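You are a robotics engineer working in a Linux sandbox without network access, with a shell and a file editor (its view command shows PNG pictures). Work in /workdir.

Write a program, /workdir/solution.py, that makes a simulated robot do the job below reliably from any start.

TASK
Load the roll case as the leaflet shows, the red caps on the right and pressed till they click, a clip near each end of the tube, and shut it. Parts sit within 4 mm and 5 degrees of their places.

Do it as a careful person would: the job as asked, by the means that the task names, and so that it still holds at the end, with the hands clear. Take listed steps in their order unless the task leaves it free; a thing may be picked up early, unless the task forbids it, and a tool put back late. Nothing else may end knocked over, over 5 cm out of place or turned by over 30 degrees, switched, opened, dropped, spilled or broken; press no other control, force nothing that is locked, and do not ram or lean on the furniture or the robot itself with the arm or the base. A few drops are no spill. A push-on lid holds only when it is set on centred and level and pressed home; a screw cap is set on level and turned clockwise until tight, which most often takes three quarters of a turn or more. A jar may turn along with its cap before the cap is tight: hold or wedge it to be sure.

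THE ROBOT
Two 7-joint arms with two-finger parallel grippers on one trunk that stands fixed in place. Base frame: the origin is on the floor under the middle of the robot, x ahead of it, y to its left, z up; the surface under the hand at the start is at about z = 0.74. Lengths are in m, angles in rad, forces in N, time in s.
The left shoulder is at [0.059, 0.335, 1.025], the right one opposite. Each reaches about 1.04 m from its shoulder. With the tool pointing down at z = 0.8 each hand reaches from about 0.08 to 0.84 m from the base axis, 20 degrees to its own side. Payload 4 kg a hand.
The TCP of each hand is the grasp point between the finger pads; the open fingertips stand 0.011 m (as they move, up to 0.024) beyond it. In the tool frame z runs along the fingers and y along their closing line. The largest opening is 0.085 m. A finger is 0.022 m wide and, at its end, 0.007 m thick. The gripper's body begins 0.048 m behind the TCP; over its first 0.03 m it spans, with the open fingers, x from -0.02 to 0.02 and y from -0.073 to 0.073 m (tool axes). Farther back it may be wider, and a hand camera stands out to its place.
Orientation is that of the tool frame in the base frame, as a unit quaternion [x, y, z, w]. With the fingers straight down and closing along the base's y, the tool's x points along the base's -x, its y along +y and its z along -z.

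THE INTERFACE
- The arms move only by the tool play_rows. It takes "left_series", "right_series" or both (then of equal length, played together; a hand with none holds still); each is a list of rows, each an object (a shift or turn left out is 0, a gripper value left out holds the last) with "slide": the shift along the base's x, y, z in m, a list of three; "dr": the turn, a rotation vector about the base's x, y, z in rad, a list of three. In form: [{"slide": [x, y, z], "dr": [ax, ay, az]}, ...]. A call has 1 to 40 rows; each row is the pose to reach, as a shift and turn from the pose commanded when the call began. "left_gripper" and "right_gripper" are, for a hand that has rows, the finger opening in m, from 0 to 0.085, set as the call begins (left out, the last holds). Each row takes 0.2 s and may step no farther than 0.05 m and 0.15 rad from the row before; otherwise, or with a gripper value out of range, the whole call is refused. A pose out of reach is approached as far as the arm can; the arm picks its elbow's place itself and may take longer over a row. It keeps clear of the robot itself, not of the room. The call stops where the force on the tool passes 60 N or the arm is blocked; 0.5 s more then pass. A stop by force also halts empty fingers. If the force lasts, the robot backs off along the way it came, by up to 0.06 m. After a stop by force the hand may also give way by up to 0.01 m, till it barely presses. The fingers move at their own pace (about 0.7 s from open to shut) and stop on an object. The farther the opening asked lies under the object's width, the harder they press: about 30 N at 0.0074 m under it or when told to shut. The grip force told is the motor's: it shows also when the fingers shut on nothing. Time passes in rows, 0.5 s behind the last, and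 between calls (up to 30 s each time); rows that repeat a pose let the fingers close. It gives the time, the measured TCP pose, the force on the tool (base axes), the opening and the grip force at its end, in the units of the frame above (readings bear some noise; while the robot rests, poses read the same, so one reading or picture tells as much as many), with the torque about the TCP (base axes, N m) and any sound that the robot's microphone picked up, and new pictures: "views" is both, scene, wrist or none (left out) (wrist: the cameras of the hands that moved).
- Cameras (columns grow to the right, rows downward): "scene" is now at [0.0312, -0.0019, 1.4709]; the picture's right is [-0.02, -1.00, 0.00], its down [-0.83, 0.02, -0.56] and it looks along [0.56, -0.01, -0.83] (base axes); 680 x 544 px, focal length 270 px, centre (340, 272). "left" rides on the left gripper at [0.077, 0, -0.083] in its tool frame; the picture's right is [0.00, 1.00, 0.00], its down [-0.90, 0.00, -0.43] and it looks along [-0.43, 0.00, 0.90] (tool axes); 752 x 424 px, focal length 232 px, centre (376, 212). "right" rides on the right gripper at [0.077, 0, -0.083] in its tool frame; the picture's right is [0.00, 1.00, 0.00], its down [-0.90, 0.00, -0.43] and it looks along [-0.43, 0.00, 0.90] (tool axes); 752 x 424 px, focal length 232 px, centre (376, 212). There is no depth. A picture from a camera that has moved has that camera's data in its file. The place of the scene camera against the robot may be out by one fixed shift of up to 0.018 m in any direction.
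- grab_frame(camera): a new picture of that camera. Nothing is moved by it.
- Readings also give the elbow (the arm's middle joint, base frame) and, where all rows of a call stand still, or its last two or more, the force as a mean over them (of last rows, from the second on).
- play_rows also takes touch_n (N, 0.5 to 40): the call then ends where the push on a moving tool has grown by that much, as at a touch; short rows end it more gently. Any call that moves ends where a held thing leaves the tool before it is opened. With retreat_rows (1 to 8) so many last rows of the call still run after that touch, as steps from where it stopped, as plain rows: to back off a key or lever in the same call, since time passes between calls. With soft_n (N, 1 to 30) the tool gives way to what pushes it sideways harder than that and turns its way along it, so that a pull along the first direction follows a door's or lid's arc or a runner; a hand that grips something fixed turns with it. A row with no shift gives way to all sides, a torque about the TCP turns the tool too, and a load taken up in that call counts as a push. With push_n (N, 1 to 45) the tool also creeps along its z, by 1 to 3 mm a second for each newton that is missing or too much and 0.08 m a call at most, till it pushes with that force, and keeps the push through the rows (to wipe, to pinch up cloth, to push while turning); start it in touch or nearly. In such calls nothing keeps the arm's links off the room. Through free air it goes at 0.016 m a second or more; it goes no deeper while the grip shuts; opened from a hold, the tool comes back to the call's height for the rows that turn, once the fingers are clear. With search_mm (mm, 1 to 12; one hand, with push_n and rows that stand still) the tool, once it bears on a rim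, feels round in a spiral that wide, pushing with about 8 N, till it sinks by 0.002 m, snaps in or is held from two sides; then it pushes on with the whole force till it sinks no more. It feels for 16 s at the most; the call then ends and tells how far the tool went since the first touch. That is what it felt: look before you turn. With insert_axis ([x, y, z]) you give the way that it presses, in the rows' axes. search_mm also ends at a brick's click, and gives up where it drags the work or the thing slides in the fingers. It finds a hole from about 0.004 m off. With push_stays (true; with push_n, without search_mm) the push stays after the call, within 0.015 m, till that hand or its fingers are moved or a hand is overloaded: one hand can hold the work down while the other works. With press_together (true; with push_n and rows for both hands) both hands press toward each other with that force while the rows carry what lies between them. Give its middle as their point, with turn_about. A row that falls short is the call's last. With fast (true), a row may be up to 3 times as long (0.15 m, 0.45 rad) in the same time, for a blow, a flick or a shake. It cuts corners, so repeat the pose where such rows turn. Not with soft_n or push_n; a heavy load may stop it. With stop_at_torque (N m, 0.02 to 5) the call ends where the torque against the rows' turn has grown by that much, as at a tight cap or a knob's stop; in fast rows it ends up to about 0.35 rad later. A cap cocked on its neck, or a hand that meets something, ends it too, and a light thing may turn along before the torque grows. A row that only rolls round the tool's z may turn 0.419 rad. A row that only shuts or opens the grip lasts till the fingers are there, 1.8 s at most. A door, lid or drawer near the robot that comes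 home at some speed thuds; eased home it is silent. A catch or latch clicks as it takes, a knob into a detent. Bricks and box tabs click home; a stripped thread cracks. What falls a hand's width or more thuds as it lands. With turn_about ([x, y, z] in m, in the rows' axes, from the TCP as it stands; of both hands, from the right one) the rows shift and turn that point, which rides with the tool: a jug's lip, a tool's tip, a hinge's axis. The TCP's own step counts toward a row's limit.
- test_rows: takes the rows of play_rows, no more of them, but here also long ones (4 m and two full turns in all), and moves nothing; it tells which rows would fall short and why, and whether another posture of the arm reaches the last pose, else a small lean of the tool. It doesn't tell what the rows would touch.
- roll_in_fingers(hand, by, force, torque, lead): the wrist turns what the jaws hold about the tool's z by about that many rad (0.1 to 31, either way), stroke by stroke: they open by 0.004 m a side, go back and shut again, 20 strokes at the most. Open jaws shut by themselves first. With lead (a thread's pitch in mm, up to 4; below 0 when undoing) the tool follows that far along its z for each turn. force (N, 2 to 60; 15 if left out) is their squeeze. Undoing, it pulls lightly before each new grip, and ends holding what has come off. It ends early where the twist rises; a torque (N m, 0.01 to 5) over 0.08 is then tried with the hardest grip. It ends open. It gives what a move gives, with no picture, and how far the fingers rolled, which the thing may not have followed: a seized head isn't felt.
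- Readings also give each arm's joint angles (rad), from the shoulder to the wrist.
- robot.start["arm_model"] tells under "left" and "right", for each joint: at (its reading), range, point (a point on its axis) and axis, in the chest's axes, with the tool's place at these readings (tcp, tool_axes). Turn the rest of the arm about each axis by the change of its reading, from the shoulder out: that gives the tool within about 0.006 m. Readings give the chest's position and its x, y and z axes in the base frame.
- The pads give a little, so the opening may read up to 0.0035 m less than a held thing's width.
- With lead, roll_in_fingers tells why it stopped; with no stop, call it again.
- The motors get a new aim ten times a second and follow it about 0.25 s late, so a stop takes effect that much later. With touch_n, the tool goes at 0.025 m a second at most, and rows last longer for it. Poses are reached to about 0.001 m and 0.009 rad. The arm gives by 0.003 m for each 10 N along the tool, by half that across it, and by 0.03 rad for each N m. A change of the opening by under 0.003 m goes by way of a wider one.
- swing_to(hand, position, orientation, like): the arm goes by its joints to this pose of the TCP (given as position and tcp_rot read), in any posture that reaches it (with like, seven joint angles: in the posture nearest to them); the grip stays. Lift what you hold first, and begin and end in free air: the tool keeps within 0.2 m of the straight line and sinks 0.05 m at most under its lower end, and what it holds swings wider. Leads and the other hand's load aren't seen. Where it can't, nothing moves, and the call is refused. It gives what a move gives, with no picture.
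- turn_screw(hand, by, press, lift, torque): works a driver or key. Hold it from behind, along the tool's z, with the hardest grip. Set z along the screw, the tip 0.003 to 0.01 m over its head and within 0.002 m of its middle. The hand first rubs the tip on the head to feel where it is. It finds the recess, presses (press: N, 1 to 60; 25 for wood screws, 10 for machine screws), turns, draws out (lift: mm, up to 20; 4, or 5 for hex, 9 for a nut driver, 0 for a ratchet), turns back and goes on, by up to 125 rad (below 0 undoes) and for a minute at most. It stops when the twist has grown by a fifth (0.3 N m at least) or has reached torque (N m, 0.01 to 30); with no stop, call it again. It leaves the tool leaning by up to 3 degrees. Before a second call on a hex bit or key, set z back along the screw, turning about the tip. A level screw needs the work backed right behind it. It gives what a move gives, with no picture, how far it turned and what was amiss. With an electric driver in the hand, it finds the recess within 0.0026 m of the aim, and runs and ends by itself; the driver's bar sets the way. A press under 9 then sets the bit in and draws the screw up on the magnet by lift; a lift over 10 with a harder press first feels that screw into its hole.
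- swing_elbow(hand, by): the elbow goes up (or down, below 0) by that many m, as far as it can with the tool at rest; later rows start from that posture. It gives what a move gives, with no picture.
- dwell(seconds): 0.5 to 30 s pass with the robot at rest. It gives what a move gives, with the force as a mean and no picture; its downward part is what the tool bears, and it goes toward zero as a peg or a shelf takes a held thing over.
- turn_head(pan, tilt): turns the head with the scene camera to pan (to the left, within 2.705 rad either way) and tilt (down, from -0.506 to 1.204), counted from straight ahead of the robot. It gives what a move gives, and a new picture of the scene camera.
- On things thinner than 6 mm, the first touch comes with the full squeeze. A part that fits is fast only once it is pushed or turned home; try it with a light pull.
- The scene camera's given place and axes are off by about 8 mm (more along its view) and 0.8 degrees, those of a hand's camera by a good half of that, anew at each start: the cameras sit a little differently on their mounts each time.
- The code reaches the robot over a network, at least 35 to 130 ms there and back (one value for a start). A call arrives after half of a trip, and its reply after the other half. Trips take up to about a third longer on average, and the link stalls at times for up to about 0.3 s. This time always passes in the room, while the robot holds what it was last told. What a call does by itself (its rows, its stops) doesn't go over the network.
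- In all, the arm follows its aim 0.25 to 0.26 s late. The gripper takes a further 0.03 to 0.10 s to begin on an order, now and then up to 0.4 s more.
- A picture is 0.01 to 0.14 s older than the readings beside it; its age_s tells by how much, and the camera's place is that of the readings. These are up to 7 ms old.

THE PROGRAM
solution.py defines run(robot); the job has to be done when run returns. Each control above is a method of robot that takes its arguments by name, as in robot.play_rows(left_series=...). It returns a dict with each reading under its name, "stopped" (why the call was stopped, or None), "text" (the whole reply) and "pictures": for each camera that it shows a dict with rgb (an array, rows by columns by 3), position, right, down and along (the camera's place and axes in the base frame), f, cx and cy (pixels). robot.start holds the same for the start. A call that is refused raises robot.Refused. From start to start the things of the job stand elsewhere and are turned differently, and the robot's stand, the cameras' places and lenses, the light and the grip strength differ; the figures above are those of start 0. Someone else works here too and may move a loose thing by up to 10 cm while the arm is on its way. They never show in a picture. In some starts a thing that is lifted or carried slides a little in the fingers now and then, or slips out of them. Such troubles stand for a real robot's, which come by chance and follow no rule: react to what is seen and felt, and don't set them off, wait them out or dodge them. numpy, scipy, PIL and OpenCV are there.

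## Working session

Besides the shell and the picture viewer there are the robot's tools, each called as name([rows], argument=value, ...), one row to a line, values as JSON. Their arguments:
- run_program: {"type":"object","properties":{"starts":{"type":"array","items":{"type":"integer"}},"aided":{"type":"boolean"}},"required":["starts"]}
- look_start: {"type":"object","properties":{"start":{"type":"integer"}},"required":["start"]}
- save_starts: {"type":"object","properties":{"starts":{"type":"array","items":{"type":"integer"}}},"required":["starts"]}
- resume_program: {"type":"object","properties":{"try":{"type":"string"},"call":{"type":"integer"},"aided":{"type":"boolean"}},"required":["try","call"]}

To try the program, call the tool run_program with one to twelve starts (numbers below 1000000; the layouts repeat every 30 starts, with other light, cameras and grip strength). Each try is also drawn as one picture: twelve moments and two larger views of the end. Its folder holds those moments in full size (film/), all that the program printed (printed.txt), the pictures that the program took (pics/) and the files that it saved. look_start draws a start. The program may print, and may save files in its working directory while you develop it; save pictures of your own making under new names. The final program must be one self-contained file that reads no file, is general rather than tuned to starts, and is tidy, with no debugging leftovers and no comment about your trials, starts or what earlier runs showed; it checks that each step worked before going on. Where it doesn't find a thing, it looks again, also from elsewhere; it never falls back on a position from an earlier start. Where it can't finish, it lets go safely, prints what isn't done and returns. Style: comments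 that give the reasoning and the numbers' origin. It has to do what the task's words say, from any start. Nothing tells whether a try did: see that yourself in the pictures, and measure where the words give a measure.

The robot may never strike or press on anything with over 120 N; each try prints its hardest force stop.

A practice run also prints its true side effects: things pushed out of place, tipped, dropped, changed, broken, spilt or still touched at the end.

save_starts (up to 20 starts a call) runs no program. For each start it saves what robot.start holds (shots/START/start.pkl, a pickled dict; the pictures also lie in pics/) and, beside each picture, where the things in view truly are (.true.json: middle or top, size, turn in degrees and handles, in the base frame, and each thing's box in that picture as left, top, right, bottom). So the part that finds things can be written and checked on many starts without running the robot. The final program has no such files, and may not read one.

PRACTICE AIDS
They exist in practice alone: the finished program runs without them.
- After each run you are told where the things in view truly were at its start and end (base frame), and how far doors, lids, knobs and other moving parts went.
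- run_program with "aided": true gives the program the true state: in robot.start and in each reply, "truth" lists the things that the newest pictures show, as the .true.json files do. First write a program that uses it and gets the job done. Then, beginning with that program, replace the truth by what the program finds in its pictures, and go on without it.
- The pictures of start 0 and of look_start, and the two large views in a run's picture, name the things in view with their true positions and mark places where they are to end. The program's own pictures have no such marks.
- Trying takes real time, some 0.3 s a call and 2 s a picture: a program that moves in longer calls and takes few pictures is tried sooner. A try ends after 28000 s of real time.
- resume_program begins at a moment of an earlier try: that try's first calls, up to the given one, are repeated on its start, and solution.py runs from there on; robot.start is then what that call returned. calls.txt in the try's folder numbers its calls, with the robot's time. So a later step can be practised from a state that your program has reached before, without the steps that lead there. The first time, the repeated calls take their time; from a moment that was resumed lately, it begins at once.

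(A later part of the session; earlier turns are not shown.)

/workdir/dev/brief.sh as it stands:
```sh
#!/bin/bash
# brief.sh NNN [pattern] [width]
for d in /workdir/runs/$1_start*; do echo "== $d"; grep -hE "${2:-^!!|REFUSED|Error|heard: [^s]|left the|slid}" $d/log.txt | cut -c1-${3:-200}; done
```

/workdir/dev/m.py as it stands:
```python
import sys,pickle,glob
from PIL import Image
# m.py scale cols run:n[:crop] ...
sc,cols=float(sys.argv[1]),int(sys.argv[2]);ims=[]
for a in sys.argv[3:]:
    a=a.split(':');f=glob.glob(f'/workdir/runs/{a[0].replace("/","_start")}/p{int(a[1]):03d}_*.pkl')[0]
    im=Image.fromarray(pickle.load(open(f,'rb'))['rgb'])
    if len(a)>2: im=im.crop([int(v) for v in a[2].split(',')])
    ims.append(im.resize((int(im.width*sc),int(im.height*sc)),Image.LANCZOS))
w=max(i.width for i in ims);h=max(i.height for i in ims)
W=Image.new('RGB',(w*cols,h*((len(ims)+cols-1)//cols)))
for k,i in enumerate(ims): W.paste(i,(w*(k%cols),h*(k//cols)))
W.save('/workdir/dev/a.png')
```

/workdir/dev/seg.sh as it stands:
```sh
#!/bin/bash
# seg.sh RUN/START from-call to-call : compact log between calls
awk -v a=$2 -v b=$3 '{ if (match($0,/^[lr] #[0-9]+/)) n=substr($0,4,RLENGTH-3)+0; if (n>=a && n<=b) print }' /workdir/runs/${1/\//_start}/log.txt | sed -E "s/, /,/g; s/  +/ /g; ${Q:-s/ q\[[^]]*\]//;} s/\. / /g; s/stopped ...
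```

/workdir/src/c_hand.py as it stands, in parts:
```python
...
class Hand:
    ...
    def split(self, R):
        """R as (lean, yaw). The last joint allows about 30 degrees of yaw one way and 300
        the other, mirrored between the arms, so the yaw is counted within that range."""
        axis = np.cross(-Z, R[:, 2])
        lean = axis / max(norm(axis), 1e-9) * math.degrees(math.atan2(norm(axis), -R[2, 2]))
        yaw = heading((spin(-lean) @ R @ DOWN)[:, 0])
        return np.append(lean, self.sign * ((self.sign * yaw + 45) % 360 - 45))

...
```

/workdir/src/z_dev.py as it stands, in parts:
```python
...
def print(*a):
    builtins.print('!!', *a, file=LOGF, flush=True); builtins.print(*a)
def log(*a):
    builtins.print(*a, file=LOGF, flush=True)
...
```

run_program(starts=[6,88,61,65,90,63,64,67], aided=true)

```text
start 6: the program ran to its end; ended at 1555 s after 1202 calls; force stops 0; side effects: none; picture: runs/034_start6/film.png
truly, at the start (base frame, m): roll case middle [0.534, -0.045, 0.774], turned -94.0 degrees; clear film roll middle [0.5, 0.25, 0.762], turned -90.0 degrees; aluminium foil roll middle [0.5, 0.18, 0.762], turned -90.0 degrees; parchment roll middle [0.5, 0.32, 0.763], turned -90.0 degrees; roll spindle middle [0.523, -0.319, 0.764], turned -101.0 degrees; roll spindle middle [0.513, -0.366, 0.764], turned -101.0 degrees; roll spindle middle [0.504, -0.414, 0.764], turned -101.0 degrees; guide tube middle [0.495, -0.461, 0.764], turned -101.0 degrees; guide clip middle [0.344, 0.106, 0.755], turned 6.0 degrees; guide clip middle [0.344, -0.028, 0.759], turned -86.0 degrees; spindle cap middle [0.347, -0.078, 0.754], turned 94.0 degrees; spindle cap middle [0.35, -0.126, 0.754], turned 94.0 degrees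; spindle cap middle [0.334, -0.179, 0.754], turned 168.0 degrees; spindle tray middle [0.509, -0.39, 0.752], turned -101.0 degrees; roll case lid middle [0.692, -0.055, 0.917], turned to 112.0 degrees (shut 0.0, open 112.0); roll tray middle [0.5, 0.25, 0.745], turned -90.0 degrees
truly, at the end (base frame, m): roll case middle [0.534, -0.046, 0.774], turned -94.0 degrees; clear film roll middle [0.497, -0.041, 0.777], turned -4.0 degrees; aluminium foil roll middle [0.555, -0.045, 0.776], turned -4.0 degrees; parchment roll middle [0.613, -0.047, 0.777], turned -4.0 degrees; roll spindle middle [0.613, -0.051, 0.784], turned 176.0 degrees; roll spindle middle [0.555, -0.047, 0.784], turned 176.0 degrees; roll spindle middle [0.497, -0.043, 0.784], turned 176.0 degrees; guide tube middle [0.445, -0.04, 0.792], turned 176.0 degrees; guide clip middle [0.437, -0.151, 0.791], turned 176.0 degrees; guide clip middle [0.452, 0.074, 0.791], turned 176.0 degrees; spindle cap middle [0.486, -0.215, 0.784], turned -4.0 degrees; spindle cap middle [0.544, -0.219, 0.784], turned -4.0 degrees; spindle cap middle [0.602, -0.223, 0.784], turned 176.0 degrees; red tea towel middle [0.408, -0.802, 0.758]; spindle tray middle [0.509, -0.39, 0.752], turned -101.0 degrees; blue dish cloth middle [0.64, -0.797, 0.759]
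truly, parts that move: roll case lid turns from 0 (shut) to 112 (open) degrees: 112 at the start, -0 to 112 on the way, -0 at the end
the spindle did not slide through the roll

start 88: the program ran to its end; ended at 1405 s after 1189 calls; force stops 0; side effects: none; picture: runs/034_start88/film.png
truly, at the start (base frame, m): roll case middle [0.558, 0.038, 0.774], turned -103.0 degrees; clear film roll middle [0.494, 0.351, 0.762], turned -90.0 degrees; aluminium foil roll middle [0.494, 0.281, 0.762], turned -90.0 degrees; parchment roll middle [0.494, 0.421, 0.763], turned -90.0 degrees; roll spindle middle [0.49, -0.214, 0.764], turned -90.0 degrees; roll spindle middle [0.49, -0.262, 0.764], turned -90.0 degrees; roll spindle middle [0.49, -0.31, 0.764], turned -90.0 degrees; guide tube middle [0.49, -0.358, 0.764], turned -90.0 degrees; guide clip middle [0.308, 0.205, 0.755], turned -50.0 degrees; guide clip middle [0.305, 0.091, 0.755], turned 24.0 degrees; spindle cap middle [0.369, 0.071, 0.754], turned -167.0 degrees; spindle cap middle [0.355, -0.018, 0.754], turned 90.0 degrees; spindle cap middle [0.315, -0.141, 0.75], turned -160.0 degrees; roll tray middle [0.494, 0.351, 0.745], turned -90.0 degrees; roll case lid middle [0.712, 0.002, 0.917], turned to 112.0 degrees (shut 0.0, open 112.0); spindle tray middle [0.49, -0.285, 0.752], turned -90.0 degrees
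truly, at the end (base frame, m): roll case middle [0.558, 0.038, 0.774], turned -103.0 degrees; clear film roll middle [0.521, 0.048, 0.777], turned -13.0 degrees; aluminium foil roll middle [0.576, 0.031, 0.777], turned -13.0 degrees; parchment roll middle [0.633, 0.021, 0.777], turned -13.0 degrees; roll spindle middle [0.635, 0.021, 0.784], turned 167.0 degrees; roll spindle middle [0.578, 0.034, 0.784], turned 167.0 degrees; roll spindle middle [0.522, 0.047, 0.784], turned 167.0 degrees; guide tube middle [0.47, 0.058, 0.792], turned 167.0 degrees; guide clip middle [0.445, -0.052, 0.791], turned 167.0 degrees; guide clip middle [0.496, 0.168, 0.791], turned -13.0 degrees; spindle cap middle [0.483, -0.122, 0.784], turned 167.0 degrees; spindle cap middle [0.539, -0.134, 0.784], turned -13.0 degrees; spindle cap middle [0.595, -0.148, 0.784], turned 167.0 degrees; red tea towel middle [0.408, -0.702, 0.758]; blue dish cloth middle [0.64, -0.697, 0.759]; roll tray middle [0.494, 0.351, 0.745], turned -90.0 degrees
truly, parts that move: roll case lid turns from 0 (shut) to 112 (open) degrees: 112 at the start, -0 to 112 on the way, -0 at the end
the spindle cap has been moved

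start 61: the program ran to its end; ended at 1419 s after 1110 calls; force stops 0; side effects: none; picture: runs/034_start61/film.png
truly, at the start (base frame, m): roll case middle [0.57, -0.062, 0.774], turned -103.0 degrees; clear film roll middle [0.462, 0.254, 0.762], turned -89.0 degrees; aluminium foil roll middle [0.463, 0.184, 0.762], turned -89.0 degrees; parchment roll middle [0.461, 0.324, 0.763], turned -89.0 degrees; roll spindle middle [0.53, -0.317, 0.764], turned -83.0 degrees; roll spindle middle [0.537, -0.365, 0.764], turned -83.0 degrees; roll spindle middle [0.543, -0.413, 0.764], turned -83.0 degrees; guide tube middle [0.549, -0.46, 0.764], turned -83.0 degrees; guide clip middle [0.312, 0.098, 0.755], turned 152.0 degrees; guide clip middle [0.34, 0.011, 0.759], turned 59.0 degrees; spindle cap middle [0.356, -0.072, 0.754], turned 88.0 degrees; spindle cap middle [0.355, -0.12, 0.754], turned 88.0 degrees; spindle cap middle [0.383, -0.227, 0.75], turned -70.0 degrees; spindle tray middle [0.54, -0.388, 0.752], turned -83.0 degrees; roll case lid middle [0.724, -0.097, 0.917], turned to 112.0 degrees (shut 0.0, open 112.0); roll tray middle [0.462, 0.254, 0.745], turned -89.0 degrees
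truly, at the end (base frame, m): roll case middle [0.57, -0.062, 0.774], turned -103.0 degrees; clear film roll middle [0.534, -0.053, 0.777], turned -12.0 degrees; aluminium foil roll middle [0.591, -0.067, 0.776], turned -13.0 degrees; parchment roll middle [0.647, -0.08, 0.776], turned -13.0 degrees; roll spindle middle [0.647, -0.079, 0.784], turned 167.0 degrees; roll spindle middle [0.591, -0.066, 0.784], turned 167.0 degrees; roll spindle middle [0.534, -0.053, 0.784], turned 167.0 degrees; guide tube middle [0.483, -0.042, 0.792], turned 167.0 degrees; guide clip middle [0.458, -0.151, 0.791], turned -13.0 degrees; guide clip middle [0.508, 0.068, 0.791], turned 167.0 degrees; spindle cap middle [0.496, -0.221, 0.784], turned -13.0 degrees; spindle cap middle [0.552, -0.234, 0.784], turned -13.0 degrees; spindle cap middle [0.608, -0.247, 0.784], turned 167.0 degrees; red tea towel middle [0.408, -0.802, 0.758]; spindle tray middle [0.539, -0.387, 0.752], turned -83.0 degrees; blue dish cloth middle [0.64, -0.797, 0.759]
truly, parts that move: roll case lid turns from 0 (shut) to 112 (open) degrees: 112 at the start, -0 to 112 on the way, -0 at the end

start 65: the program ran to its end; ended at 1490 s after 1233 calls; force stops 0; side effects: none; picture: runs/034_start65/film.png
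truly, at the start (base frame, m): roll case middle [0.508, -0.021, 0.774], turned -105.0 degrees; clear film roll middle [0.439, 0.298, 0.762], turned -93.0 degrees; aluminium foil roll middle [0.435, 0.228, 0.762], turned -93.0 degrees; parchment roll middle [0.443, 0.368, 0.763], turned -93.0 degrees; roll spindle middle [0.455, -0.268, 0.764], turned -89.0 degrees; roll spindle middle [0.456, -0.316, 0.764], turned -89.0 degrees; roll spindle middle [0.456, -0.364, 0.764], turned -89.0 degrees; guide tube middle [0.457, -0.412, 0.764], turned -89.0 degrees; guide clip middle [0.306, 0.113, 0.759], turned -90.0 degrees; guide clip middle [0.306, 0.067, 0.759], turned -90.0 degrees; spindle cap middle [0.306, 0.017, 0.754], turned 90.0 degrees; spindle cap middle [0.328, -0.059, 0.754], turned -171.0 degrees; spindle cap middle [0.322, -0.168, 0.75], turned 16.0 degrees; roll tray middle [0.439, 0.298, 0.745], turned -93.0 degrees; roll case lid middle [0.661, -0.063, 0.917], turned to 112.0 degrees (shut 0.0, open 112.0); roll case leaflet middle [0.783, 0.326, 0.873], turned -92.0 degrees
truly, at the end (base frame, m): roll case middle [0.508, -0.021, 0.774], turned -105.0 degrees; clear film roll middle [0.472, -0.012, 0.777], turned -15.0 degrees; aluminium foil roll middle [0.526, -0.027, 0.777], turned -15.0 degrees; parchment roll middle [0.584, -0.044, 0.776], turned -15.0 degrees; roll spindle middle [0.584, -0.041, 0.784], turned 165.0 degrees; roll spindle middle [0.528, -0.026, 0.784], turned 165.0 degrees; roll spindle middle [0.473, -0.01, 0.784], turned 165.0 degrees; guide tube middle [0.421, 0.003, 0.792], turned 165.0 degrees; guide clip middle [0.392, -0.105, 0.791], turned 165.0 degrees; guide clip middle [0.451, 0.111, 0.791], turned -15.0 degrees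; spindle cap middle [0.427, -0.177, 0.784], turned 165.0 degrees; spindle cap middle [0.483, -0.192, 0.784], turned 165.0 degrees; spindle cap middle [0.539, -0.208, 0.784], turned -15.0 degrees; red tea towel middle [0.358, -0.752, 0.758]; blue dish cloth middle [0.59, -0.747, 0.759]; spindle tray middle [0.456, -0.339, 0.752], turned -89.0 degrees
truly, parts that move: roll case lid turns from 0 (shut) to 112 (open) degrees: 112 at the start, -0 to 112 on the way, -0 at the end
the right hand stopped short: stopped in row 1 (right hand): the held thing left the tool; the commanded pose is now the measured one
the right hand stopped short: stopped in row 1 (right hand): the held thing left the tool; the commanded pose is now the measured one

start 90: the program ran to its end; ended at 1002 s after 776 calls; force stops 0; side effects: none; picture: runs/034_start90/film.png
truly, at the start (base frame, m): roll case middle [0.582, -0.036, 0.774], turned -88.0 degrees; clear film roll middle [0.57, 0.298, 0.762], turned -78.0 degrees; aluminium foil roll middle [0.585, 0.23, 0.762], turned -78.0 degrees; parchment roll middle [0.555, 0.367, 0.763], turned -78.0 degrees; roll spindle middle [0.559, -0.266, 0.764], turned -86.0 degrees; roll spindle middle [0.563, -0.314, 0.764], turned -86.0 degrees; roll spindle middle [0.567, -0.362, 0.764], turned -86.0 degrees; guide tube middle [0.571, -0.41, 0.764], turned -86.0 degrees; guide clip middle [0.405, 0.076, 0.759], turned -90.0 degrees; guide clip middle [0.405, 0.03, 0.759], turned -90.0 degrees; spindle cap middle [0.41, -0.009, 0.754], turned -163.0 degrees; spindle cap middle [0.421, -0.081, 0.754], turned 11.0 degrees; spindle cap middle [0.344, -0.142, 0.75], turned 175.0 degrees; spindle tray middle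 [0.565, -0.337, 0.752], turned -86.0 degrees; roll case lid middle [0.74, -0.03, 0.917], turned to 112.0 degrees (shut 0.0, open 112.0); fittings tray middle [0.405, -0.02, 0.745], turned -90.0 degrees
truly, at the end (base frame, m): roll case middle [0.582, -0.036, 0.774], turned -88.0 degrees; clear film roll middle [0.545, -0.039, 0.777], turned 2.0 degrees; aluminium foil roll middle [0.602, -0.032, 0.777], turned 3.0 degrees; parchment roll middle [0.662, -0.032, 0.777], turned 2.0 degrees; roll spindle middle [0.661, -0.032, 0.784], turned -178.0 degrees; roll spindle middle [0.603, -0.034, 0.784], turned -178.0 degrees; roll spindle middle [0.544, -0.04, 0.784], turned -178.0 degrees; guide tube middle [0.57, -0.41, 0.764], turned -86.0 degrees; guide clip middle [0.405, 0.076, 0.759], turned -90.0 degrees; guide clip middle [0.405, 0.03, 0.759], turned -91.0 degrees; spindle cap middle [0.41, -0.009, 0.754], turned -163.0 degrees; spindle cap middle [0.61, -0.207, 0.784], turned 2.0 degrees; spindle cap middle [0.668, -0.205, 0.784], turned -178.0 degrees; red tea towel middle [0.458, -0.752, 0.758]; spindle tray middle [0.565, -0.337, 0.752], turned -86.0 degrees
truly, parts that move: roll case lid turns from 0 (shut) to 112 (open) degrees: 112 at the start, 112 to 112 on the way, 112 at the end
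the fingers met something above the spindle cap
the fingers met something above the spindle cap
the fingers met something above the spindle cap
Not done: cap the spindle of the clear film roll; put the clips on the tube and lay it in; set the clips' places; centre the rolls; shut the lid

start 63: the program ran to its end; ended at 1740 s after 1276 calls; force stops 0; side effects: none; picture: runs/034_start63/film.png
truly, at the start (base frame, m): roll case middle [0.577, -0.114, 0.774], turned -79.0 degrees; clear film roll middle [0.491, 0.2, 0.762], turned -90.0 degrees; aluminium foil roll middle [0.492, 0.13, 0.762], turned -90.0 degrees; parchment roll middle [0.491, 0.27, 0.763], turned -90.0 degrees; roll spindle middle [0.545, -0.37, 0.764], turned -96.0 degrees; roll spindle middle [0.54, -0.417, 0.764], turned -96.0 degrees; roll spindle middle [0.535, -0.465, 0.764], turned -96.0 degrees; guide tube middle [0.53, -0.513, 0.764], turned -96.0 degrees; guide clip middle [0.304, 0.012, 0.755], turned 101.0 degrees; guide clip middle [0.368, -0.062, 0.759], turned -90.0 degrees; spindle cap middle [0.368, -0.112, 0.754], turned 90.0 degrees; spindle cap middle [0.356, -0.201, 0.754], turned 96.0 degrees; spindle cap middle [0.322, -0.28, 0.75], turned -88.0 degrees; spindle tray middle [0.537, -0.441, 0.752], turned -96.0 degrees; roll tray middle [0.491, 0.2, 0.745], turned -90.0 degrees; roll case lid middle [0.733, -0.084, 0.917], turned to 112.0 degrees (shut 0.0, open 112.0)
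truly, at the end (base frame, m): roll case middle [0.577, -0.114, 0.774], turned -79.0 degrees; clear film roll middle [0.54, -0.119, 0.777], turned 10.0 degrees; aluminium foil roll middle [0.597, -0.109, 0.776], turned 11.0 degrees; parchment roll middle [0.655, -0.097, 0.776], turned 11.0 degrees; roll spindle middle [0.655, -0.099, 0.784], turned -169.0 degrees; roll spindle middle [0.597, -0.109, 0.784], turned -169.0 degrees; roll spindle middle [0.541, -0.12, 0.784], turned -169.0 degrees; guide tube middle [0.49, -0.131, 0.792], turned -169.0 degrees; guide clip middle [0.511, -0.243, 0.791], turned 11.0 degrees; guide clip middle [0.468, -0.019, 0.791], turned 11.0 degrees; spindle cap middle [0.573, -0.29, 0.784], turned -169.0 degrees; spindle cap middle [0.63, -0.279, 0.784], turned -169.0 degrees; spindle cap middle [0.687, -0.269, 0.784], turned 11.0 degrees; spindle tray middle [0.537, -0.438, 0.752], turned -96.0 degrees; red tea towel middle [0.408, -0.852, 0.758]
truly, parts that move: roll case lid turns from 0 (shut) to 112 (open) degrees: 112 at the start, -0 to 112 on the way, -0 at the end
the spindle did not slide through the roll
the fingers missed the roll spindle
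the right hand stopped short: stopped in row 1 (right hand): the held thing left the tool; the commanded pose is now the measured one

start 64: the program ran to its end; ended at 1545 s after 1188 calls; force stops 0; side effects: none; picture: runs/034_start64/film.png
truly, at the start (base frame, m): roll case middle [0.515, -0.098, 0.774], turned -93.0 degrees; clear film roll middle [0.445, 0.24, 0.762], turned -86.0 degrees; aluminium foil roll middle [0.45, 0.171, 0.762], turned -86.0 degrees; parchment roll middle [0.44, 0.31, 0.763], turned -86.0 degrees; roll spindle middle [0.45, -0.318, 0.764], turned -90.0 degrees; roll spindle middle [0.45, -0.366, 0.764], turned -90.0 degrees; roll spindle middle [0.45, -0.414, 0.764], turned -90.0 degrees; guide tube middle [0.45, -0.462, 0.764], turned -90.0 degrees; guide clip middle [0.267, 0.09, 0.755], turned -179.0 degrees; guide clip middle [0.323, -0.041, 0.759], turned 108.0 degrees; spindle cap middle [0.321, -0.085, 0.754], turned 128.0 degrees; spindle cap middle [0.29, -0.156, 0.754], turned 18.0 degrees; spindle cap middle [0.29, -0.232, 0.75], turned 79.0 degrees; roll case lid middle [0.673, -0.105, 0.917], turned to 112.0 degrees (shut 0.0, open 112.0); roll tray middle [0.445, 0.24, 0.745], turned -86.0 degrees; spindle tray middle [0.45, -0.39, 0.752], turned -90.0 degrees
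truly, at the end (base frame, m): roll case middle [0.514, -0.098, 0.774], turned -93.0 degrees; clear film roll middle [0.477, -0.094, 0.777], turned -2.0 degrees; aluminium foil roll middle [0.535, -0.099, 0.777], turned -3.0 degrees; parchment roll middle [0.593, -0.1, 0.777], turned -3.0 degrees; roll spindle middle [0.593, -0.101, 0.784], turned 177.0 degrees; roll spindle middle [0.535, -0.098, 0.784], turned 177.0 degrees; roll spindle middle [0.478, -0.095, 0.784], turned 177.0 degrees; guide tube middle [0.425, -0.093, 0.792], turned 177.0 degrees; guide clip middle [0.42, -0.206, 0.791], turned -3.0 degrees; guide clip middle [0.43, 0.02, 0.791], turned 177.0 degrees; spindle cap middle [0.469, -0.268, 0.784], turned -3.0 degrees; spindle cap middle [0.527, -0.271, 0.784], turned -3.0 degrees; spindle cap middle [0.586, -0.273, 0.784], turned -3.0 degrees; red tea towel middle [0.358, -0.802, 0.758]; spindle tray middle [0.45, -0.39, 0.752], turned -90.0 degrees; blue dish cloth middle [0.59, -0.797, 0.759]
truly, parts that move: roll case lid turns from 0 (shut) to 112 (open) degrees: 112 at the start, 83.1 to 112 on the way, 83.1 at the end
the lid did not click shut
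the lid did not click shut
the lid did not click shut
Not done: shut the lid

start 67: the program ran to its end; ended at 1905 s after 1408 calls; force stops 0; side effects: none; picture: runs/034_start67/film.png
truly, at the start (base frame, m): roll case middle [0.49, -0.129, 0.774], turned -91.0 degrees; clear film roll middle [0.481, 0.203, 0.762], turned -86.0 degrees; aluminium foil roll middle [0.485, 0.133, 0.762], turned -86.0 degrees; parchment roll middle [0.477, 0.273, 0.763], turned -86.0 degrees; roll spindle middle [0.476, -0.37, 0.764], turned -87.0 degrees; roll spindle middle [0.478, -0.418, 0.764], turned -87.0 degrees; roll spindle middle [0.481, -0.466, 0.764], turned -87.0 degrees; guide tube middle [0.484, -0.514, 0.764], turned -87.0 degrees; guide clip middle [0.282, 0.049, 0.755], turned 111.0 degrees; guide clip middle [0.293, -0.041, 0.759], turned -114.0 degrees; spindle cap middle [0.305, -0.12, 0.754], turned 90.0 degrees; spindle cap middle [0.305, -0.168, 0.754], turned 90.0 degrees; spindle cap middle [0.289, -0.287, 0.75], turned 141.0 degrees; roll case lid middle [0.649, -0.131, 0.917], turned to 112.0 degrees (shut 0.0, open 112.0); roll tray middle [0.481, 0.203, 0.745], turned -86.0 degrees; fittings tray middle [0.305, -0.12, 0.745], turned -90.0 degrees
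truly, at the end (base frame, m): roll case middle [0.491, -0.13, 0.774], turned -91.0 degrees; clear film roll middle [0.455, -0.129, 0.777], turned -1.0 degrees; aluminium foil roll middle [0.512, -0.131, 0.777], turned -1.0 degrees; parchment roll middle [0.57, -0.13, 0.777], turned -1.0 degrees; roll spindle middle [0.57, -0.13, 0.784], turned 179.0 degrees; roll spindle middle [0.512, -0.13, 0.784], turned 179.0 degrees; roll spindle middle [0.454, -0.129, 0.784], turned 179.0 degrees; guide tube middle [0.402, -0.128, 0.792], turned 179.0 degrees; guide clip middle [0.4, -0.242, 0.791], turned -1.0 degrees; guide clip middle [0.403, -0.016, 0.791], turned -1.0 degrees; spindle cap middle [0.452, -0.302, 0.784], turned -2.0 degrees; spindle cap middle [0.509, -0.303, 0.784], turned 180.0 degrees; spindle cap middle [0.567, -0.303, 0.784], turned 179.0 degrees; spindle tray middle [0.479, -0.436, 0.752], turned -88.0 degrees; red tea towel middle [0.358, -0.852, 0.758]; blue dish cloth middle [0.59, -0.848, 0.759]
truly, parts that move: roll case lid turns from 0 (shut) to 112 (open) degrees: 112 at the start, -0 to 112 on the way, -0 at the end
the spindle did not slide through the roll
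the spindle did not slide through the roll
the right hand stopped short: stopped in row 1 (right hand): the held thing left the tool; the commanded pose is now the measured one
```

```bash
cd /workdir; dev/brief.sh 034 '^!!|REFUSED|heard: [^sc]' 150 | head -60
```

```text
== /workdir/runs/034_start6
!! the spindle did not slide through the roll
== /workdir/runs/034_start61
== /workdir/runs/034_start63
!! the spindle did not slide through the roll
!! the fingers missed the roll spindle
!! the right hand stopped short: stopped in row 1 (right hand): the held thing left the tool; the commanded pose is now the measured one
== /workdir/runs/034_start64
!! the lid did not click shut
!! the lid did not click shut
!! the lid did not click shut
!! Not done: shut the lid
== /workdir/runs/034_start65
!! the right hand stopped short: stopped in row 1 (right hand): the held thing left the tool; the commanded pose is now the measured one
!! the right hand stopped short: stopped in row 1 (right hand): the held thing left the tool; the commanded pose is now the measured one
== /workdir/runs/034_start67
!! the spindle did not slide through the roll
!! the spindle did not slide through the roll
!! the right hand stopped short: stopped in row 1 (right hand): the held thing left the tool; the commanded pose is now the measured one
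== /workdir/runs/034_start88
!! the spindle cap has been moved
== /workdir/runs/034_start90
!! the fingers met something above the spindle cap
!! the fingers met something above the spindle cap
!! the fingers met something above the spindle cap
!! Not done: cap the spindle of the clear film roll; put the clips on the tube and lay it in; set the clips' places; centre the rolls; shut the lid
```

```bash
cd /workdir; cat > dev/final.py <<'P'
import sys,glob,ast,re
for d in sorted(glob.glob(f'/workdir/runs/{sys.argv[1]}_start*')):
    A={}
    for l in open(d+'/log.txt'):
        if l.startswith('AT '): k,v=l[3:].split(' [',1); A[k]=ast.literal_eval('['+v)
    g=lambda k,c=1:[p[c] for p in sorted(A.get(k,[]))]
    print(d.split('_start')[1],'rolls',g('parchment roll')+g('aluminium foil roll')+g('clear film roll'),'spin',g('roll spindle'),'caps',g('spindle cap'),'tube',A.get('guide tube'),'clips',sorted(g('guide clip')))
P
python dev/final.py 034; grep -nE "^STEP|^!!|SEE fitting" runs/034_start90/log.txt | tail -22 | cut -c1-120; dev/seg.sh 034/90 660 690 130
```

```text
6 rolls [3.5, 1.8, 2.0] spin [0.0, -0.2, -0.5] caps [-172.3, -172.6, -172.8] tube [[-88.7, -0.3, 52.0]] clips [-111.6, 113.9]
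61 rolls [-0.5, -0.3, 0.7] spin [0.7, 0.7, 0.5] caps [-171.6, -171.8, -172.0] tube [[-89.4, 0.0, 52.0]] clips [-111.8, 112.8]
63 rolls [1.9, 1.0, 1.9] spin [0.7, 1.0, -0.1] caps [-172.3, -172.2, -173.1] tube [[-88.7, -0.5, 52.0]] clips [-114.5, 113.6]
64 rolls [2.0, 0.1, 2.2] spin [1.3, 1.1, 1.0] caps [-171.9, -172.1, -171.2] tube [[-89.2, 0.7, 52.0]] clips [-112.4, 113.8]
65 rolls [-2.3, -1.4, -1.3] spin [0.9, 0.1, 0.6] caps [-172.3, -171.9, -172.3] tube [[-89.8, -0.4, 52.0]] clips [-112.3, 111.7]
67 rolls [0.5, -1.3, -0.2] spin [-0.2, -0.3, 0.5] caps [-173.2, -173.4, -172.5] tube [[-88.9, 0.1, 52.0]] clips [-113.9, 112.1]
88 rolls [0.6, -2.5, 1.6] spin [0.8, 0.8, 1.1] caps [-172.6, -171.6, -172.6] tube [[-89.5, -0.3, 52.0]] clips [-113.1, 112.8]
90 rolls [1.5, 3.8, -1.1] spin [-2.1, 1.7, 1.6] caps [33.9, -171.4, -171.6] tube [[-25.5, -372.8, 24.0]] clips [73.0, 119.0]
450:STEP thread_spindle clear film roll -37.0 # 447
544:STEP push_spindle clear film roll -37.0 # 542
566:STEP press_cap 79.0 # 562
578:SEE fitting spindle cap [ 343.8 -141.7  750.2] [-0. -0. -1.] err [-0.2  0.3  0.2] 1.16
619:STEP press_cap 21.0 # 615
632:SEE fitting spindle cap [421.8 -81.1 753.1] [-0. -0. -1.] err [ 0.8 -0.1 -0.9] 1.16
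673:STEP press_cap -37.0 # 669
685:SEE fitting spindle cap [410.4  -9.1 753.6] [-0. -0. -1.] err [ 0.4 -0.1 -0.4] 1.13
694:!! the fingers met something above the spindle cap
695:STEP withdraw right # 691
705:STEP withdraw left # 700
709:STEP press_cap -37.0 # 702
722:SEE fitting spindle cap [410.5  -9.  753.5] [-0. -0. -1.] err [ 0.5 -0.  -0.5] 1.1
733:!! the fingers met something above the spindle cap
734:STEP withdraw right # 727
746:STEP withdraw left # 738
750:STEP press_cap -37.0 # 740
764:SEE fitting spindle cap [410.6  -9.  753.8] [-0. -0. -1.] err [ 0.6 -0.  -0.2] 1.13
774:!! the fingers met something above the spindle cap
775:STEP withdraw right # 765
786:STEP withdraw left # 775
788:!! Not done: cap the spindle of the clear film roll; put the clips on the tube and lay it in; set the clips' places;
r #660 875.5 [ 611 -228 792.] F[0.4,0.2,0.0] g35.7 s87 HOLD ndle cap [ 0.9 -0.2 22.9] t90
r #661 876.5 [ 612 -276 813.] F[0.2,0.6,1.1] g35.7 s86
l #662 879.0 [545 277 967.] F[0.5,-0.1,0.0] g7.5 s47
l #663 880.5 [ 482 417 1013.] F[0.4,0.4,-0.5] g7.5 s48
l #664 881.6 [ 433 528 1051.] F[0.0,-0.7,-0.1] g7.5 s52
l #665 882.8 [ 403 599 1073.] F[-0.4,0.5,0.2] g7.5 s55
r #666 884.7 [ 548 -373 971.] F[-0.2,-0.3,-0.9] g35.7 s76
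r #667 886.5 [ 420 -568 1058.] F[0.1,-0.9,0.4] g35.7 s61
r #668 888.0 [ 398 -601 1075.] F[0.0,-0.1,0.1] g35.7 s59
 pic 71 scene followcase
SEE fitcase 0 [0 0.] 0.0 0.765
STEP press_cap -37.0 # 669
 pic 72 scene fitting
r #671 892.4 [ 398 -601 1075.] F[-0.3,0.8,-0.8] g84.7 s59
r #673 893.9 [ 388 -476 1039.] F[0.1,0.4,-0.6] g84.7 s51
r #674 894.9 [ 381 -392 1015.] F[0.6,-0.1,0.2] g84.7 s45
r #675 895.9 [ 368 -311 993.] F[-0.7,0.0,-0.1] g84.7 s40
r #676 896.9 [ 358 -229 966.] F[0.4,0.5,-0.3] g84.7 s37
r #677 898.6 [ 352 -103 840.] F[0.3,-0.3,-0.5] g84.7 s39
 pic 73 right fittingnear
r #679 899.7 [ 354 -106 932.] F[0.9,-0.2,-0.9] g84.7 s39
r #681 901.4 [438 -54 851.] F[-1.2,-0.2,-0.2] g84.7 s44
 pic 74 right fittingnear
SEE fitting spindle cap [410.4 -9.1 753.6] [-0 -0 -1.] err [ 0.4 -0.1 -0.4] 1.13
r #684 903.7 [400 -29 856.] F[0.6,-0.4,-0.5] g84.7 s42
r #685 905.3 [368 -9 858.] F[0.4,-0.4,-0.7] g84.7 s40
r #686 906.8 [389 -10 806.] F[-0.3,0.4,-0.4] g37.4 s40
r #687 907.8 [391 -8 802.] F[0.0,-0.4,-0.4] g37.4 s41
r #688 908.8 [390 -10 803.] F[-0.2,0.0,0.6] g37.4 s41
 pic 75 right confirm
r #690 910.4 [396 -10 790.] F[0.3,-0.9,1.1] g37.4 s41 TOUCH
```

```bash
cd /workdir; n=$(grep -n "STEP shut_lid" runs/034_start64/log.txt | head -1 | cut -d: -f1); sed -n "$n,\$p" runs/034_start64/log.txt | sed -E 's/, /,/g; s/  +/ /g' | cut -c1-170 | head -42
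```

```text
STEP shut_lid # 1112
r #1113 1421.5 [ 399. -600. 1071.] F[0.5,-0.6,0.7] g45.3 q[-1.4,0.8,-1.6,1.4,0.8,1.7,3.1] s60
r #1114 1423.6 [ 450. -492. 1072.] F[-0.1,0.0,-0.2] g45.3 q[-1.3,0.6,-1.5,1.5,0.6,1.5,2.6] s49
r #1115 1425.0 [ 501. -383. 1073.] F[1.4,0.6,-0.3] g45.3 q[-1.0,0.5,-1.4,1.6,0.6,1.3,2.1] s37
r #1116 1426.3 [ 551. -274. 1073.] F[0.3,1.1,0.2] g45.3 q[-0.6,0.5,-1.2,1.5,0.6,1.2,1.6] s32
r #1117 swing_elbow 1427.7 [ 551. -274. 1072.] F[0.6,0.4,0.6] g45.3 q[-0.7,0.6,-1.5,1.5,0.8,1.3,1.4] s47
r #1118 1429.1 [ 619. -130. 1071.] F[0.5,1.0,0.2] g45.3 q[-0.2,0.6,-1.2,1.3,1.0,1.3,0.8] s42
r #1119 1430.5 [ 668. -16. 1070.] F[-0.4,0.3,-0.3] g45.3 q[0.2,0.8,-1.0,1.1,1.1,1.3,0.4] s42
 pic 108 scene checkcase
SEE fitcase 0 [0. 0.] 0.0 0.641
r #1121 1435.4 [ 700. -17. 1021.] F[-0.4,-0.2,0.0] g45.3 q[0.2,0.9,-0.9,1.1,1.2,1.2,0.4] s42
r #1122 1440.0 [ 510. -9. 1012.] F[-0.1,-0.2,0.3] g45.3 q[0.3,0.5,-0.9,1.7,1.3,1.1,-0.2] s28
r #1123 1443.4 [416. -5. 886.] F[-0.4,1.0,0.8] g45.3 q[0.6,0.7,-0.8,2.1,1.6,1.2,-0.9] s29
r #1124 1448.1 [379. -3. 854.] F[-0.7,-0.6,0.2] g45.3 q[0.8,0.8,-0.8,2.2,1.6,1.3,-1.2] s31
r #1125 swing_elbow 1449.5 [379. -3. 853.] F[0.0,-0.2,0.5] g45.3 q[0.6,1.0,-1.0,2.2,1.7,1.6,-1.2] s47
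r #1126 1452.0 [ 384. -130. 961.] F[0.3,0.1,-0.6] g45.3 q[-0.1,0.6,-1.6,2.3,1.4,1.4,-0.7] s45
r #1127 1452.9 [ 384. -172. 971.] F[-1.2,-0.2,0.4] g45.3 q[-0.4,0.7,-1.8,2.3,1.3,1.4,-0.5] s52
r #1128 1453.8 [ 386. -216. 979.] F[0.2,-0.4,-1.1] g45.3 q[-0.6,0.8,-2.0,2.3,1.3,1.4,-0.3] s60
r #1129 1454.6 [ 387. -260. 989.] F[0.7,-0.5,0.2] g45.3 q[-0.8,0.9,-2.1,2.3,1.2,1.5,-0.2] s71
r #1130 swing_elbow 1456.2 [ 386. -260. 990.] F[0.5,0.0,1.1] g45.3 q[-1.0,0.6,-2.0,2.3,1.1,1.2,0.0] s48
r #1131 1457.0 [ 390. -303. 999.] F[1.0,0.0,-0.1] g45.3 q[-1.1,0.7,-2.1,2.2,1.1,1.3,0.2] s60
r #1132 1457.8 [ 390. -345. 1011.] F[0.5,-1.1,0.2] g45.3 q[-1.2,0.8,-2.1,2.2,1.0,1.4,0.4] s71
r #1133 swing_elbow 1459.3 [ 390. -345. 1010.] F[-0.2,-0.1,0.2] g45.3 q[-1.4,0.6,-2.0,2.2,0.9,1.1,0.6] s49
r #1134 1460.3 [ 393. -428. 1031.] F[-0.1,0.9,-0.1] g45.3 q[-1.5,0.7,-2.0,2.0,0.8,1.3,0.9] s62
r #1135 1462.0 [ 399. -602. 1073.] F[-1.2,-0.5,-0.1] g45.3 q[-1.4,0.9,-1.7,1.4,0.9,1.8,1.4] s73
r #1136 swing_elbow 1463.6 [ 400. -602. 1074.] F[-0.3,0.0,0.0] g45.3 q[-1.4,0.6,-1.4,1.4,0.6,1.6,1.6] s47
 pic 109 scene lidisopen
SEE fitcase 8 [6.2 1.4] 0.8 0.503
r #1138 1466.8 [ 404. -474. 1047.] F[0.2,0.6,0.4] g8.3 q[-1.4,0.5,-1.4,1.7,0.5,1.4,1.4] s36
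r #1139 1467.9 [ 404. -391. 1028.] F[0.8,0.6,0.0] g8.3 q[-1.3,0.4,-1.5,1.8,0.4,1.2,1.2] s28
r #1140 swing_elbow 1469.3 [ 404. -390. 1028.] F[-1.0,0.7,-0.4] g8.3 q[-1.3,0.6,-1.7,1.8,0.6,1.4,1.0] s47
r #1141 1470.3 [ 409. -305. 1011.] F[-0.1,0.5,-0.4] g8.3 q[-1.0,0.5,-1.6,1.9,0.6,1.2,0.8] s39
r #1142 1471.3 [ 411. -222. 993.] F[-0.1,0.1,1.2] g8.3 q[-0.7,0.5,-1.4,1.9,0.6,1.2,0.6] s33
r #1143 swing_elbow 1472.6 [ 411. -222. 992.] F[-0.2,-0.1,-0.1] g8.3 q[-0.7,0.6,-1.6,1.9,0.8,1.3,0.4] s47
r #1144 1473.8 [412. -94. 966.] F[-0.1,0.3,-0.4] g8.3 q[-0.2,0.6,-1.3,1.8,0.8,1.2,0.1] s43
r #1145 1479.8 [412. -94. 833.] F[0.0,0.6,-0.7] g8.3 q[-0.0,0.8,-1.1,2.0,1.1,1.0,-0.2] s43
r #1146 1481.7 [ 410. -222. 968.] F[0.4,-0.1,0.3] g8.3 q[-0.7,0.6,-1.6,2.0,0.8,1.2,0.4] s46
r #1147 1482.7 [ 406. -306. 988.] F[0.2,0.4,-0.1] g8.3 q[-1.0,0.7,-1.7,1.9,0.8,1.3,0.6] s52
r #1148 1484.5 [ 407. -391. 1013.] F[0.2,-0.4,-0.1] g8.3 q[-1.2,0.8,-1.8,1.8,0.8,1.5,0.8] s62
r #1149 1485.7 [ 402. -517. 1046.] F[0.7,-1.2,0.7] g8.3 q[-1.4,0.9,-1.8,1.6,0.9,1.7,1.1] s71
r #1150 swing_elbow 1487.1 [ 402. -517. 1046.] F[-0.6,-0.3,-0.2] g8.3 q[-1.4,0.6,-1.5,1.6,0.6,1.5,1.4] s49
r #1151 1488.2 [ 399. -601. 1071.] F[0.4,0.1,0.2] g8.3 q[-1.4,0.7,-1.5,1.4,0.7,1.6,1.6] s54
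```

```bash
cd /workdir; python dev/m.py 1.5 2 034/64:108:150,60,530,330 034/64:109:150,60,530,330 034/90:74:200,0,580,270 034/90:75:200,0,580,270; sed -n 20,108p src/d2_case.py | grep -n "def \|\"\"\"" | head -20; sed -n '/^def case_edges/,$p' src/d2_case.py
```

```text
19:def find_letters(picture, case):
20:    """The letters that stand alone near their places: their points in the case, and pixels."""
36:def adjust(case, views):
37:    """The case's pose and the cameras' errors that explain the letters of all views best.
38:    `views` has a list of (picture, letters) for each camera. Also gives the misfit in pixels."""
39:    def unpack(v):
42:    def misfit(v):
56:def case_edges():
57:    """Points on the edges that show from above and in front, loaded or not, and their directions."""
68:def fit_case(picture, guess, reach, turn):
69:    """The case's pose, within reach (mm) and turn of a guess, that puts its edges on the picture's,
70:    and how well it does. Each round searches more finely about the best of the one before."""
def case_edges():
    """Points on the edges that show from above and in front, loaded or not, and their directions."""
    top = HINGE + spin(Y * LID_OPEN) @ (-X * (LID - 2))
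    lines = [((-108, -WALL, 0), (-108, WALL, 0)), ((-108, -157, 35), (-108, 157, 35)), (top - Y * WALL, top + Y * WALL)]
    for side in (1, -1):
        y = side * WALL
        lines += [(HINGE + Y * (y + side), top + Y * (y + side)), ((-108, y, 0), (-108, y, RIM))]
        lines += [((a, y, RIM), (b, y, RIM)) for a, b in ((-108, -50), (-24, 8), (34, 66), (92, 108))]
    return np.array([(a + unit(b - a) * run, unit(b - a)) for a, b in np.array(lines, float)
                     for run in np.arange(4, norm(b - a), 16 if a[1] != b[1] else 8)]).transpose(1, 0, 2)


def fit_case(picture, guess, reach, turn):
    """The case's pose, within reach (mm) and turn of a guess, that puts its edges on the picture's,
    and how well it does. Each round searches more finely about the best of the one before."""
    points, directions = case_edges()
    shown = picture.shows(guess.world(points))
    points, directions = points[shown], directions[shown]
    # The lid is as bright as the table; it stands out by its purple tint.
    look = cv2.GaussianBlur(picture.rgb @ np.float32([[0.33, 3], [0.33, -3], [0.33, 0]]), (0, 0), 0.6)
    slopes = np.dstack(np.gradient(look, axis=(0, 1)))
    best = 0.0, guess
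    for step in (4, 1, 0.25):
        shifts = grid(0, X, Y, steps(reach, step), steps(reach, step)).reshape(-1, 1, 3)
        for case in [Pose(best[1].p, best[1].R @ spin(Z * angle)) for angle in steps(turn, step / 2.5)]:
            spots = case.world(points)
            along = picture.pixels(spots + directions @ case.R.T) - picture.pixels(spots)
            found = cv2.remap(slopes, picture.pixels(spots + shifts).astype(np.float32), None, cv2.INTER_LINEAR)
            edge = np.linalg.norm(found[..., :2] * along[:, :1] - found[..., 2:] * along[:, 1:], axis=2) / np.hypot(*along.T)
            fit = (edge / (edge + 5)).mean(1)
            if fit.max() > best[0]:
                best = fit.max(), case.moved(shifts[fit.argmax(), 0])
        reach, turn = min(reach, step * 1.5), min(turn, step * 0.6)
    return best[::-1]
```

View /workdir/dev/a.png

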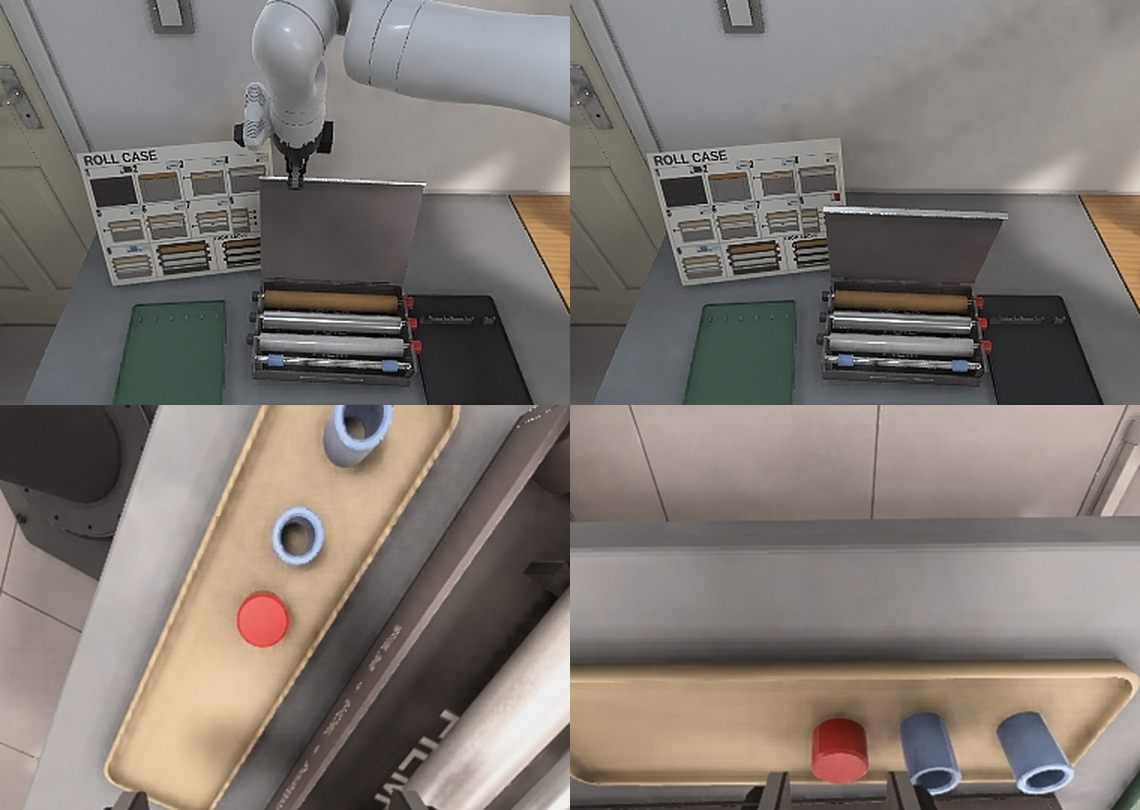

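```bash
cd /workdir; for s in 65 63 67; do echo "== $s"; grep -B4 -A3 "^!! the right hand stopped" runs/034_start$s/log.txt | sed -E 's/ q\[[^]]*\]//; s/, /,/g; s/  +/ /g; s/stopped in row/SR/' | cut -c1-150 | grep -v "^!!"; done
```

```text
== 65
r #1120 1357.7 [563. -73. 809.] F[1.1,-0.2,2.0] g28.8 s42 SR 1 (right hand): the force on the tool changed by as much as was asked; the commanded pose
r #1121 1358.4 [563. -73. 809.] F[0.6,0.4,2.7] g28.8 s43
r #1122 1359.4 [562. -75. 808.] F[0.1,1.4,4.7] g29.5 s42
r #1123 1360.3 [555. -74. 826.] F[0.0,0.7,2.6] g27.6 s42 SR 1 (right hand): the held thing left the tool; the commanded pose is now the measured one
STEP withdraw right # 1123
r #1124 1361.3 [555. -75. 824.] F[-0.5,0.4,-0.3] g36.8 s41
r #1125 1362.2 [537. -70. 871.] F[0.2,-0.2,-0.7] g36.8 s42
--
r #1176 1413.5 [451. -41. 808.] F[-0.3,0.1,2.3] g28.3 s40 SR 1 (right hand): the force on the tool changed by as much as was asked; the commanded pose
r #1177 1414.3 [452. -41. 808.] F[-2.8,-0.5,3.8] g29.4 s40
r #1178 1415.8 [452. -40. 808.] F[-0.4,-0.4,4.9] g29.4 s40
r #1179 1416.8 [442. -35. 835.] F[-1.5,0.4,0.6] g27.2 s40 SR 1 (right hand): the held thing left the tool; the commanded pose is now the measured one
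STEP withdraw right # 1179
r #1180 1417.6 [441. -36. 834.] F[-0.1,-0.2,0.0] g36.1 s39
r #1181 1418.5 [423. -32. 881.] F[0.6,-0.1,0.5] g36.1 s39
== 63
r #1178 1615.3 [ 633. -138. 846.] F[-0.5,0.1,0.3] g28.2 s33
r #1179 1616.2 [ 646. -137. 818.] F[-0.3,0.2,-0.1] g28.2 s33
r #1180 1617.6 [ 649. -136. 809.] F[-0.4,0.1,1.1] g28.2 s34 SR 1 (right hand): the force on the tool changed by as much as was asked; the commanded po
r #1181 1618.8 [ 650. -136. 808.] F[-0.4,0.0,2.4] g29.2 s33 SR 1 (right hand): the held thing left the tool; the commanded pose is now the measured on
STEP withdraw right # 1181
r #1182 1619.9 [ 649. -136. 807.] F[0.6,0.3,0.2] g37.9 s34
r #1183 1621.0 [ 630. -141. 854.] F[-0.5,-0.1,-0.2] g37.9 s34
== 67
r #1351 1814.9 [ 498. -162. 808.] F[-1.7,-0.3,5.0] g28.2 s45 SR 1 (right hand): the force on the tool changed by as much as was asked; the commanded p
r #1352 1816.3 [ 499. -162. 808.] F[-0.4,0.3,3.9] g28.8 s45
r #1353 1817.4 [ 498. -165. 807.] F[-1.4,0.4,7.6] g29.0 s45
r #1354 1818.4 [ 490. -167. 824.] F[-0.8,0.1,-0.2] g28.0 s43 SR 1 (right hand): the held thing left the tool; the commanded pose is now the measured o
STEP withdraw right # 1354
r #1355 1819.5 [ 491. -168. 824.] F[-0.6,0.4,0.0] g36.8 s43
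r #1356 1820.6 [ 471. -168. 871.] F[0.1,-0.4,-0.5] g36.8 s42
```

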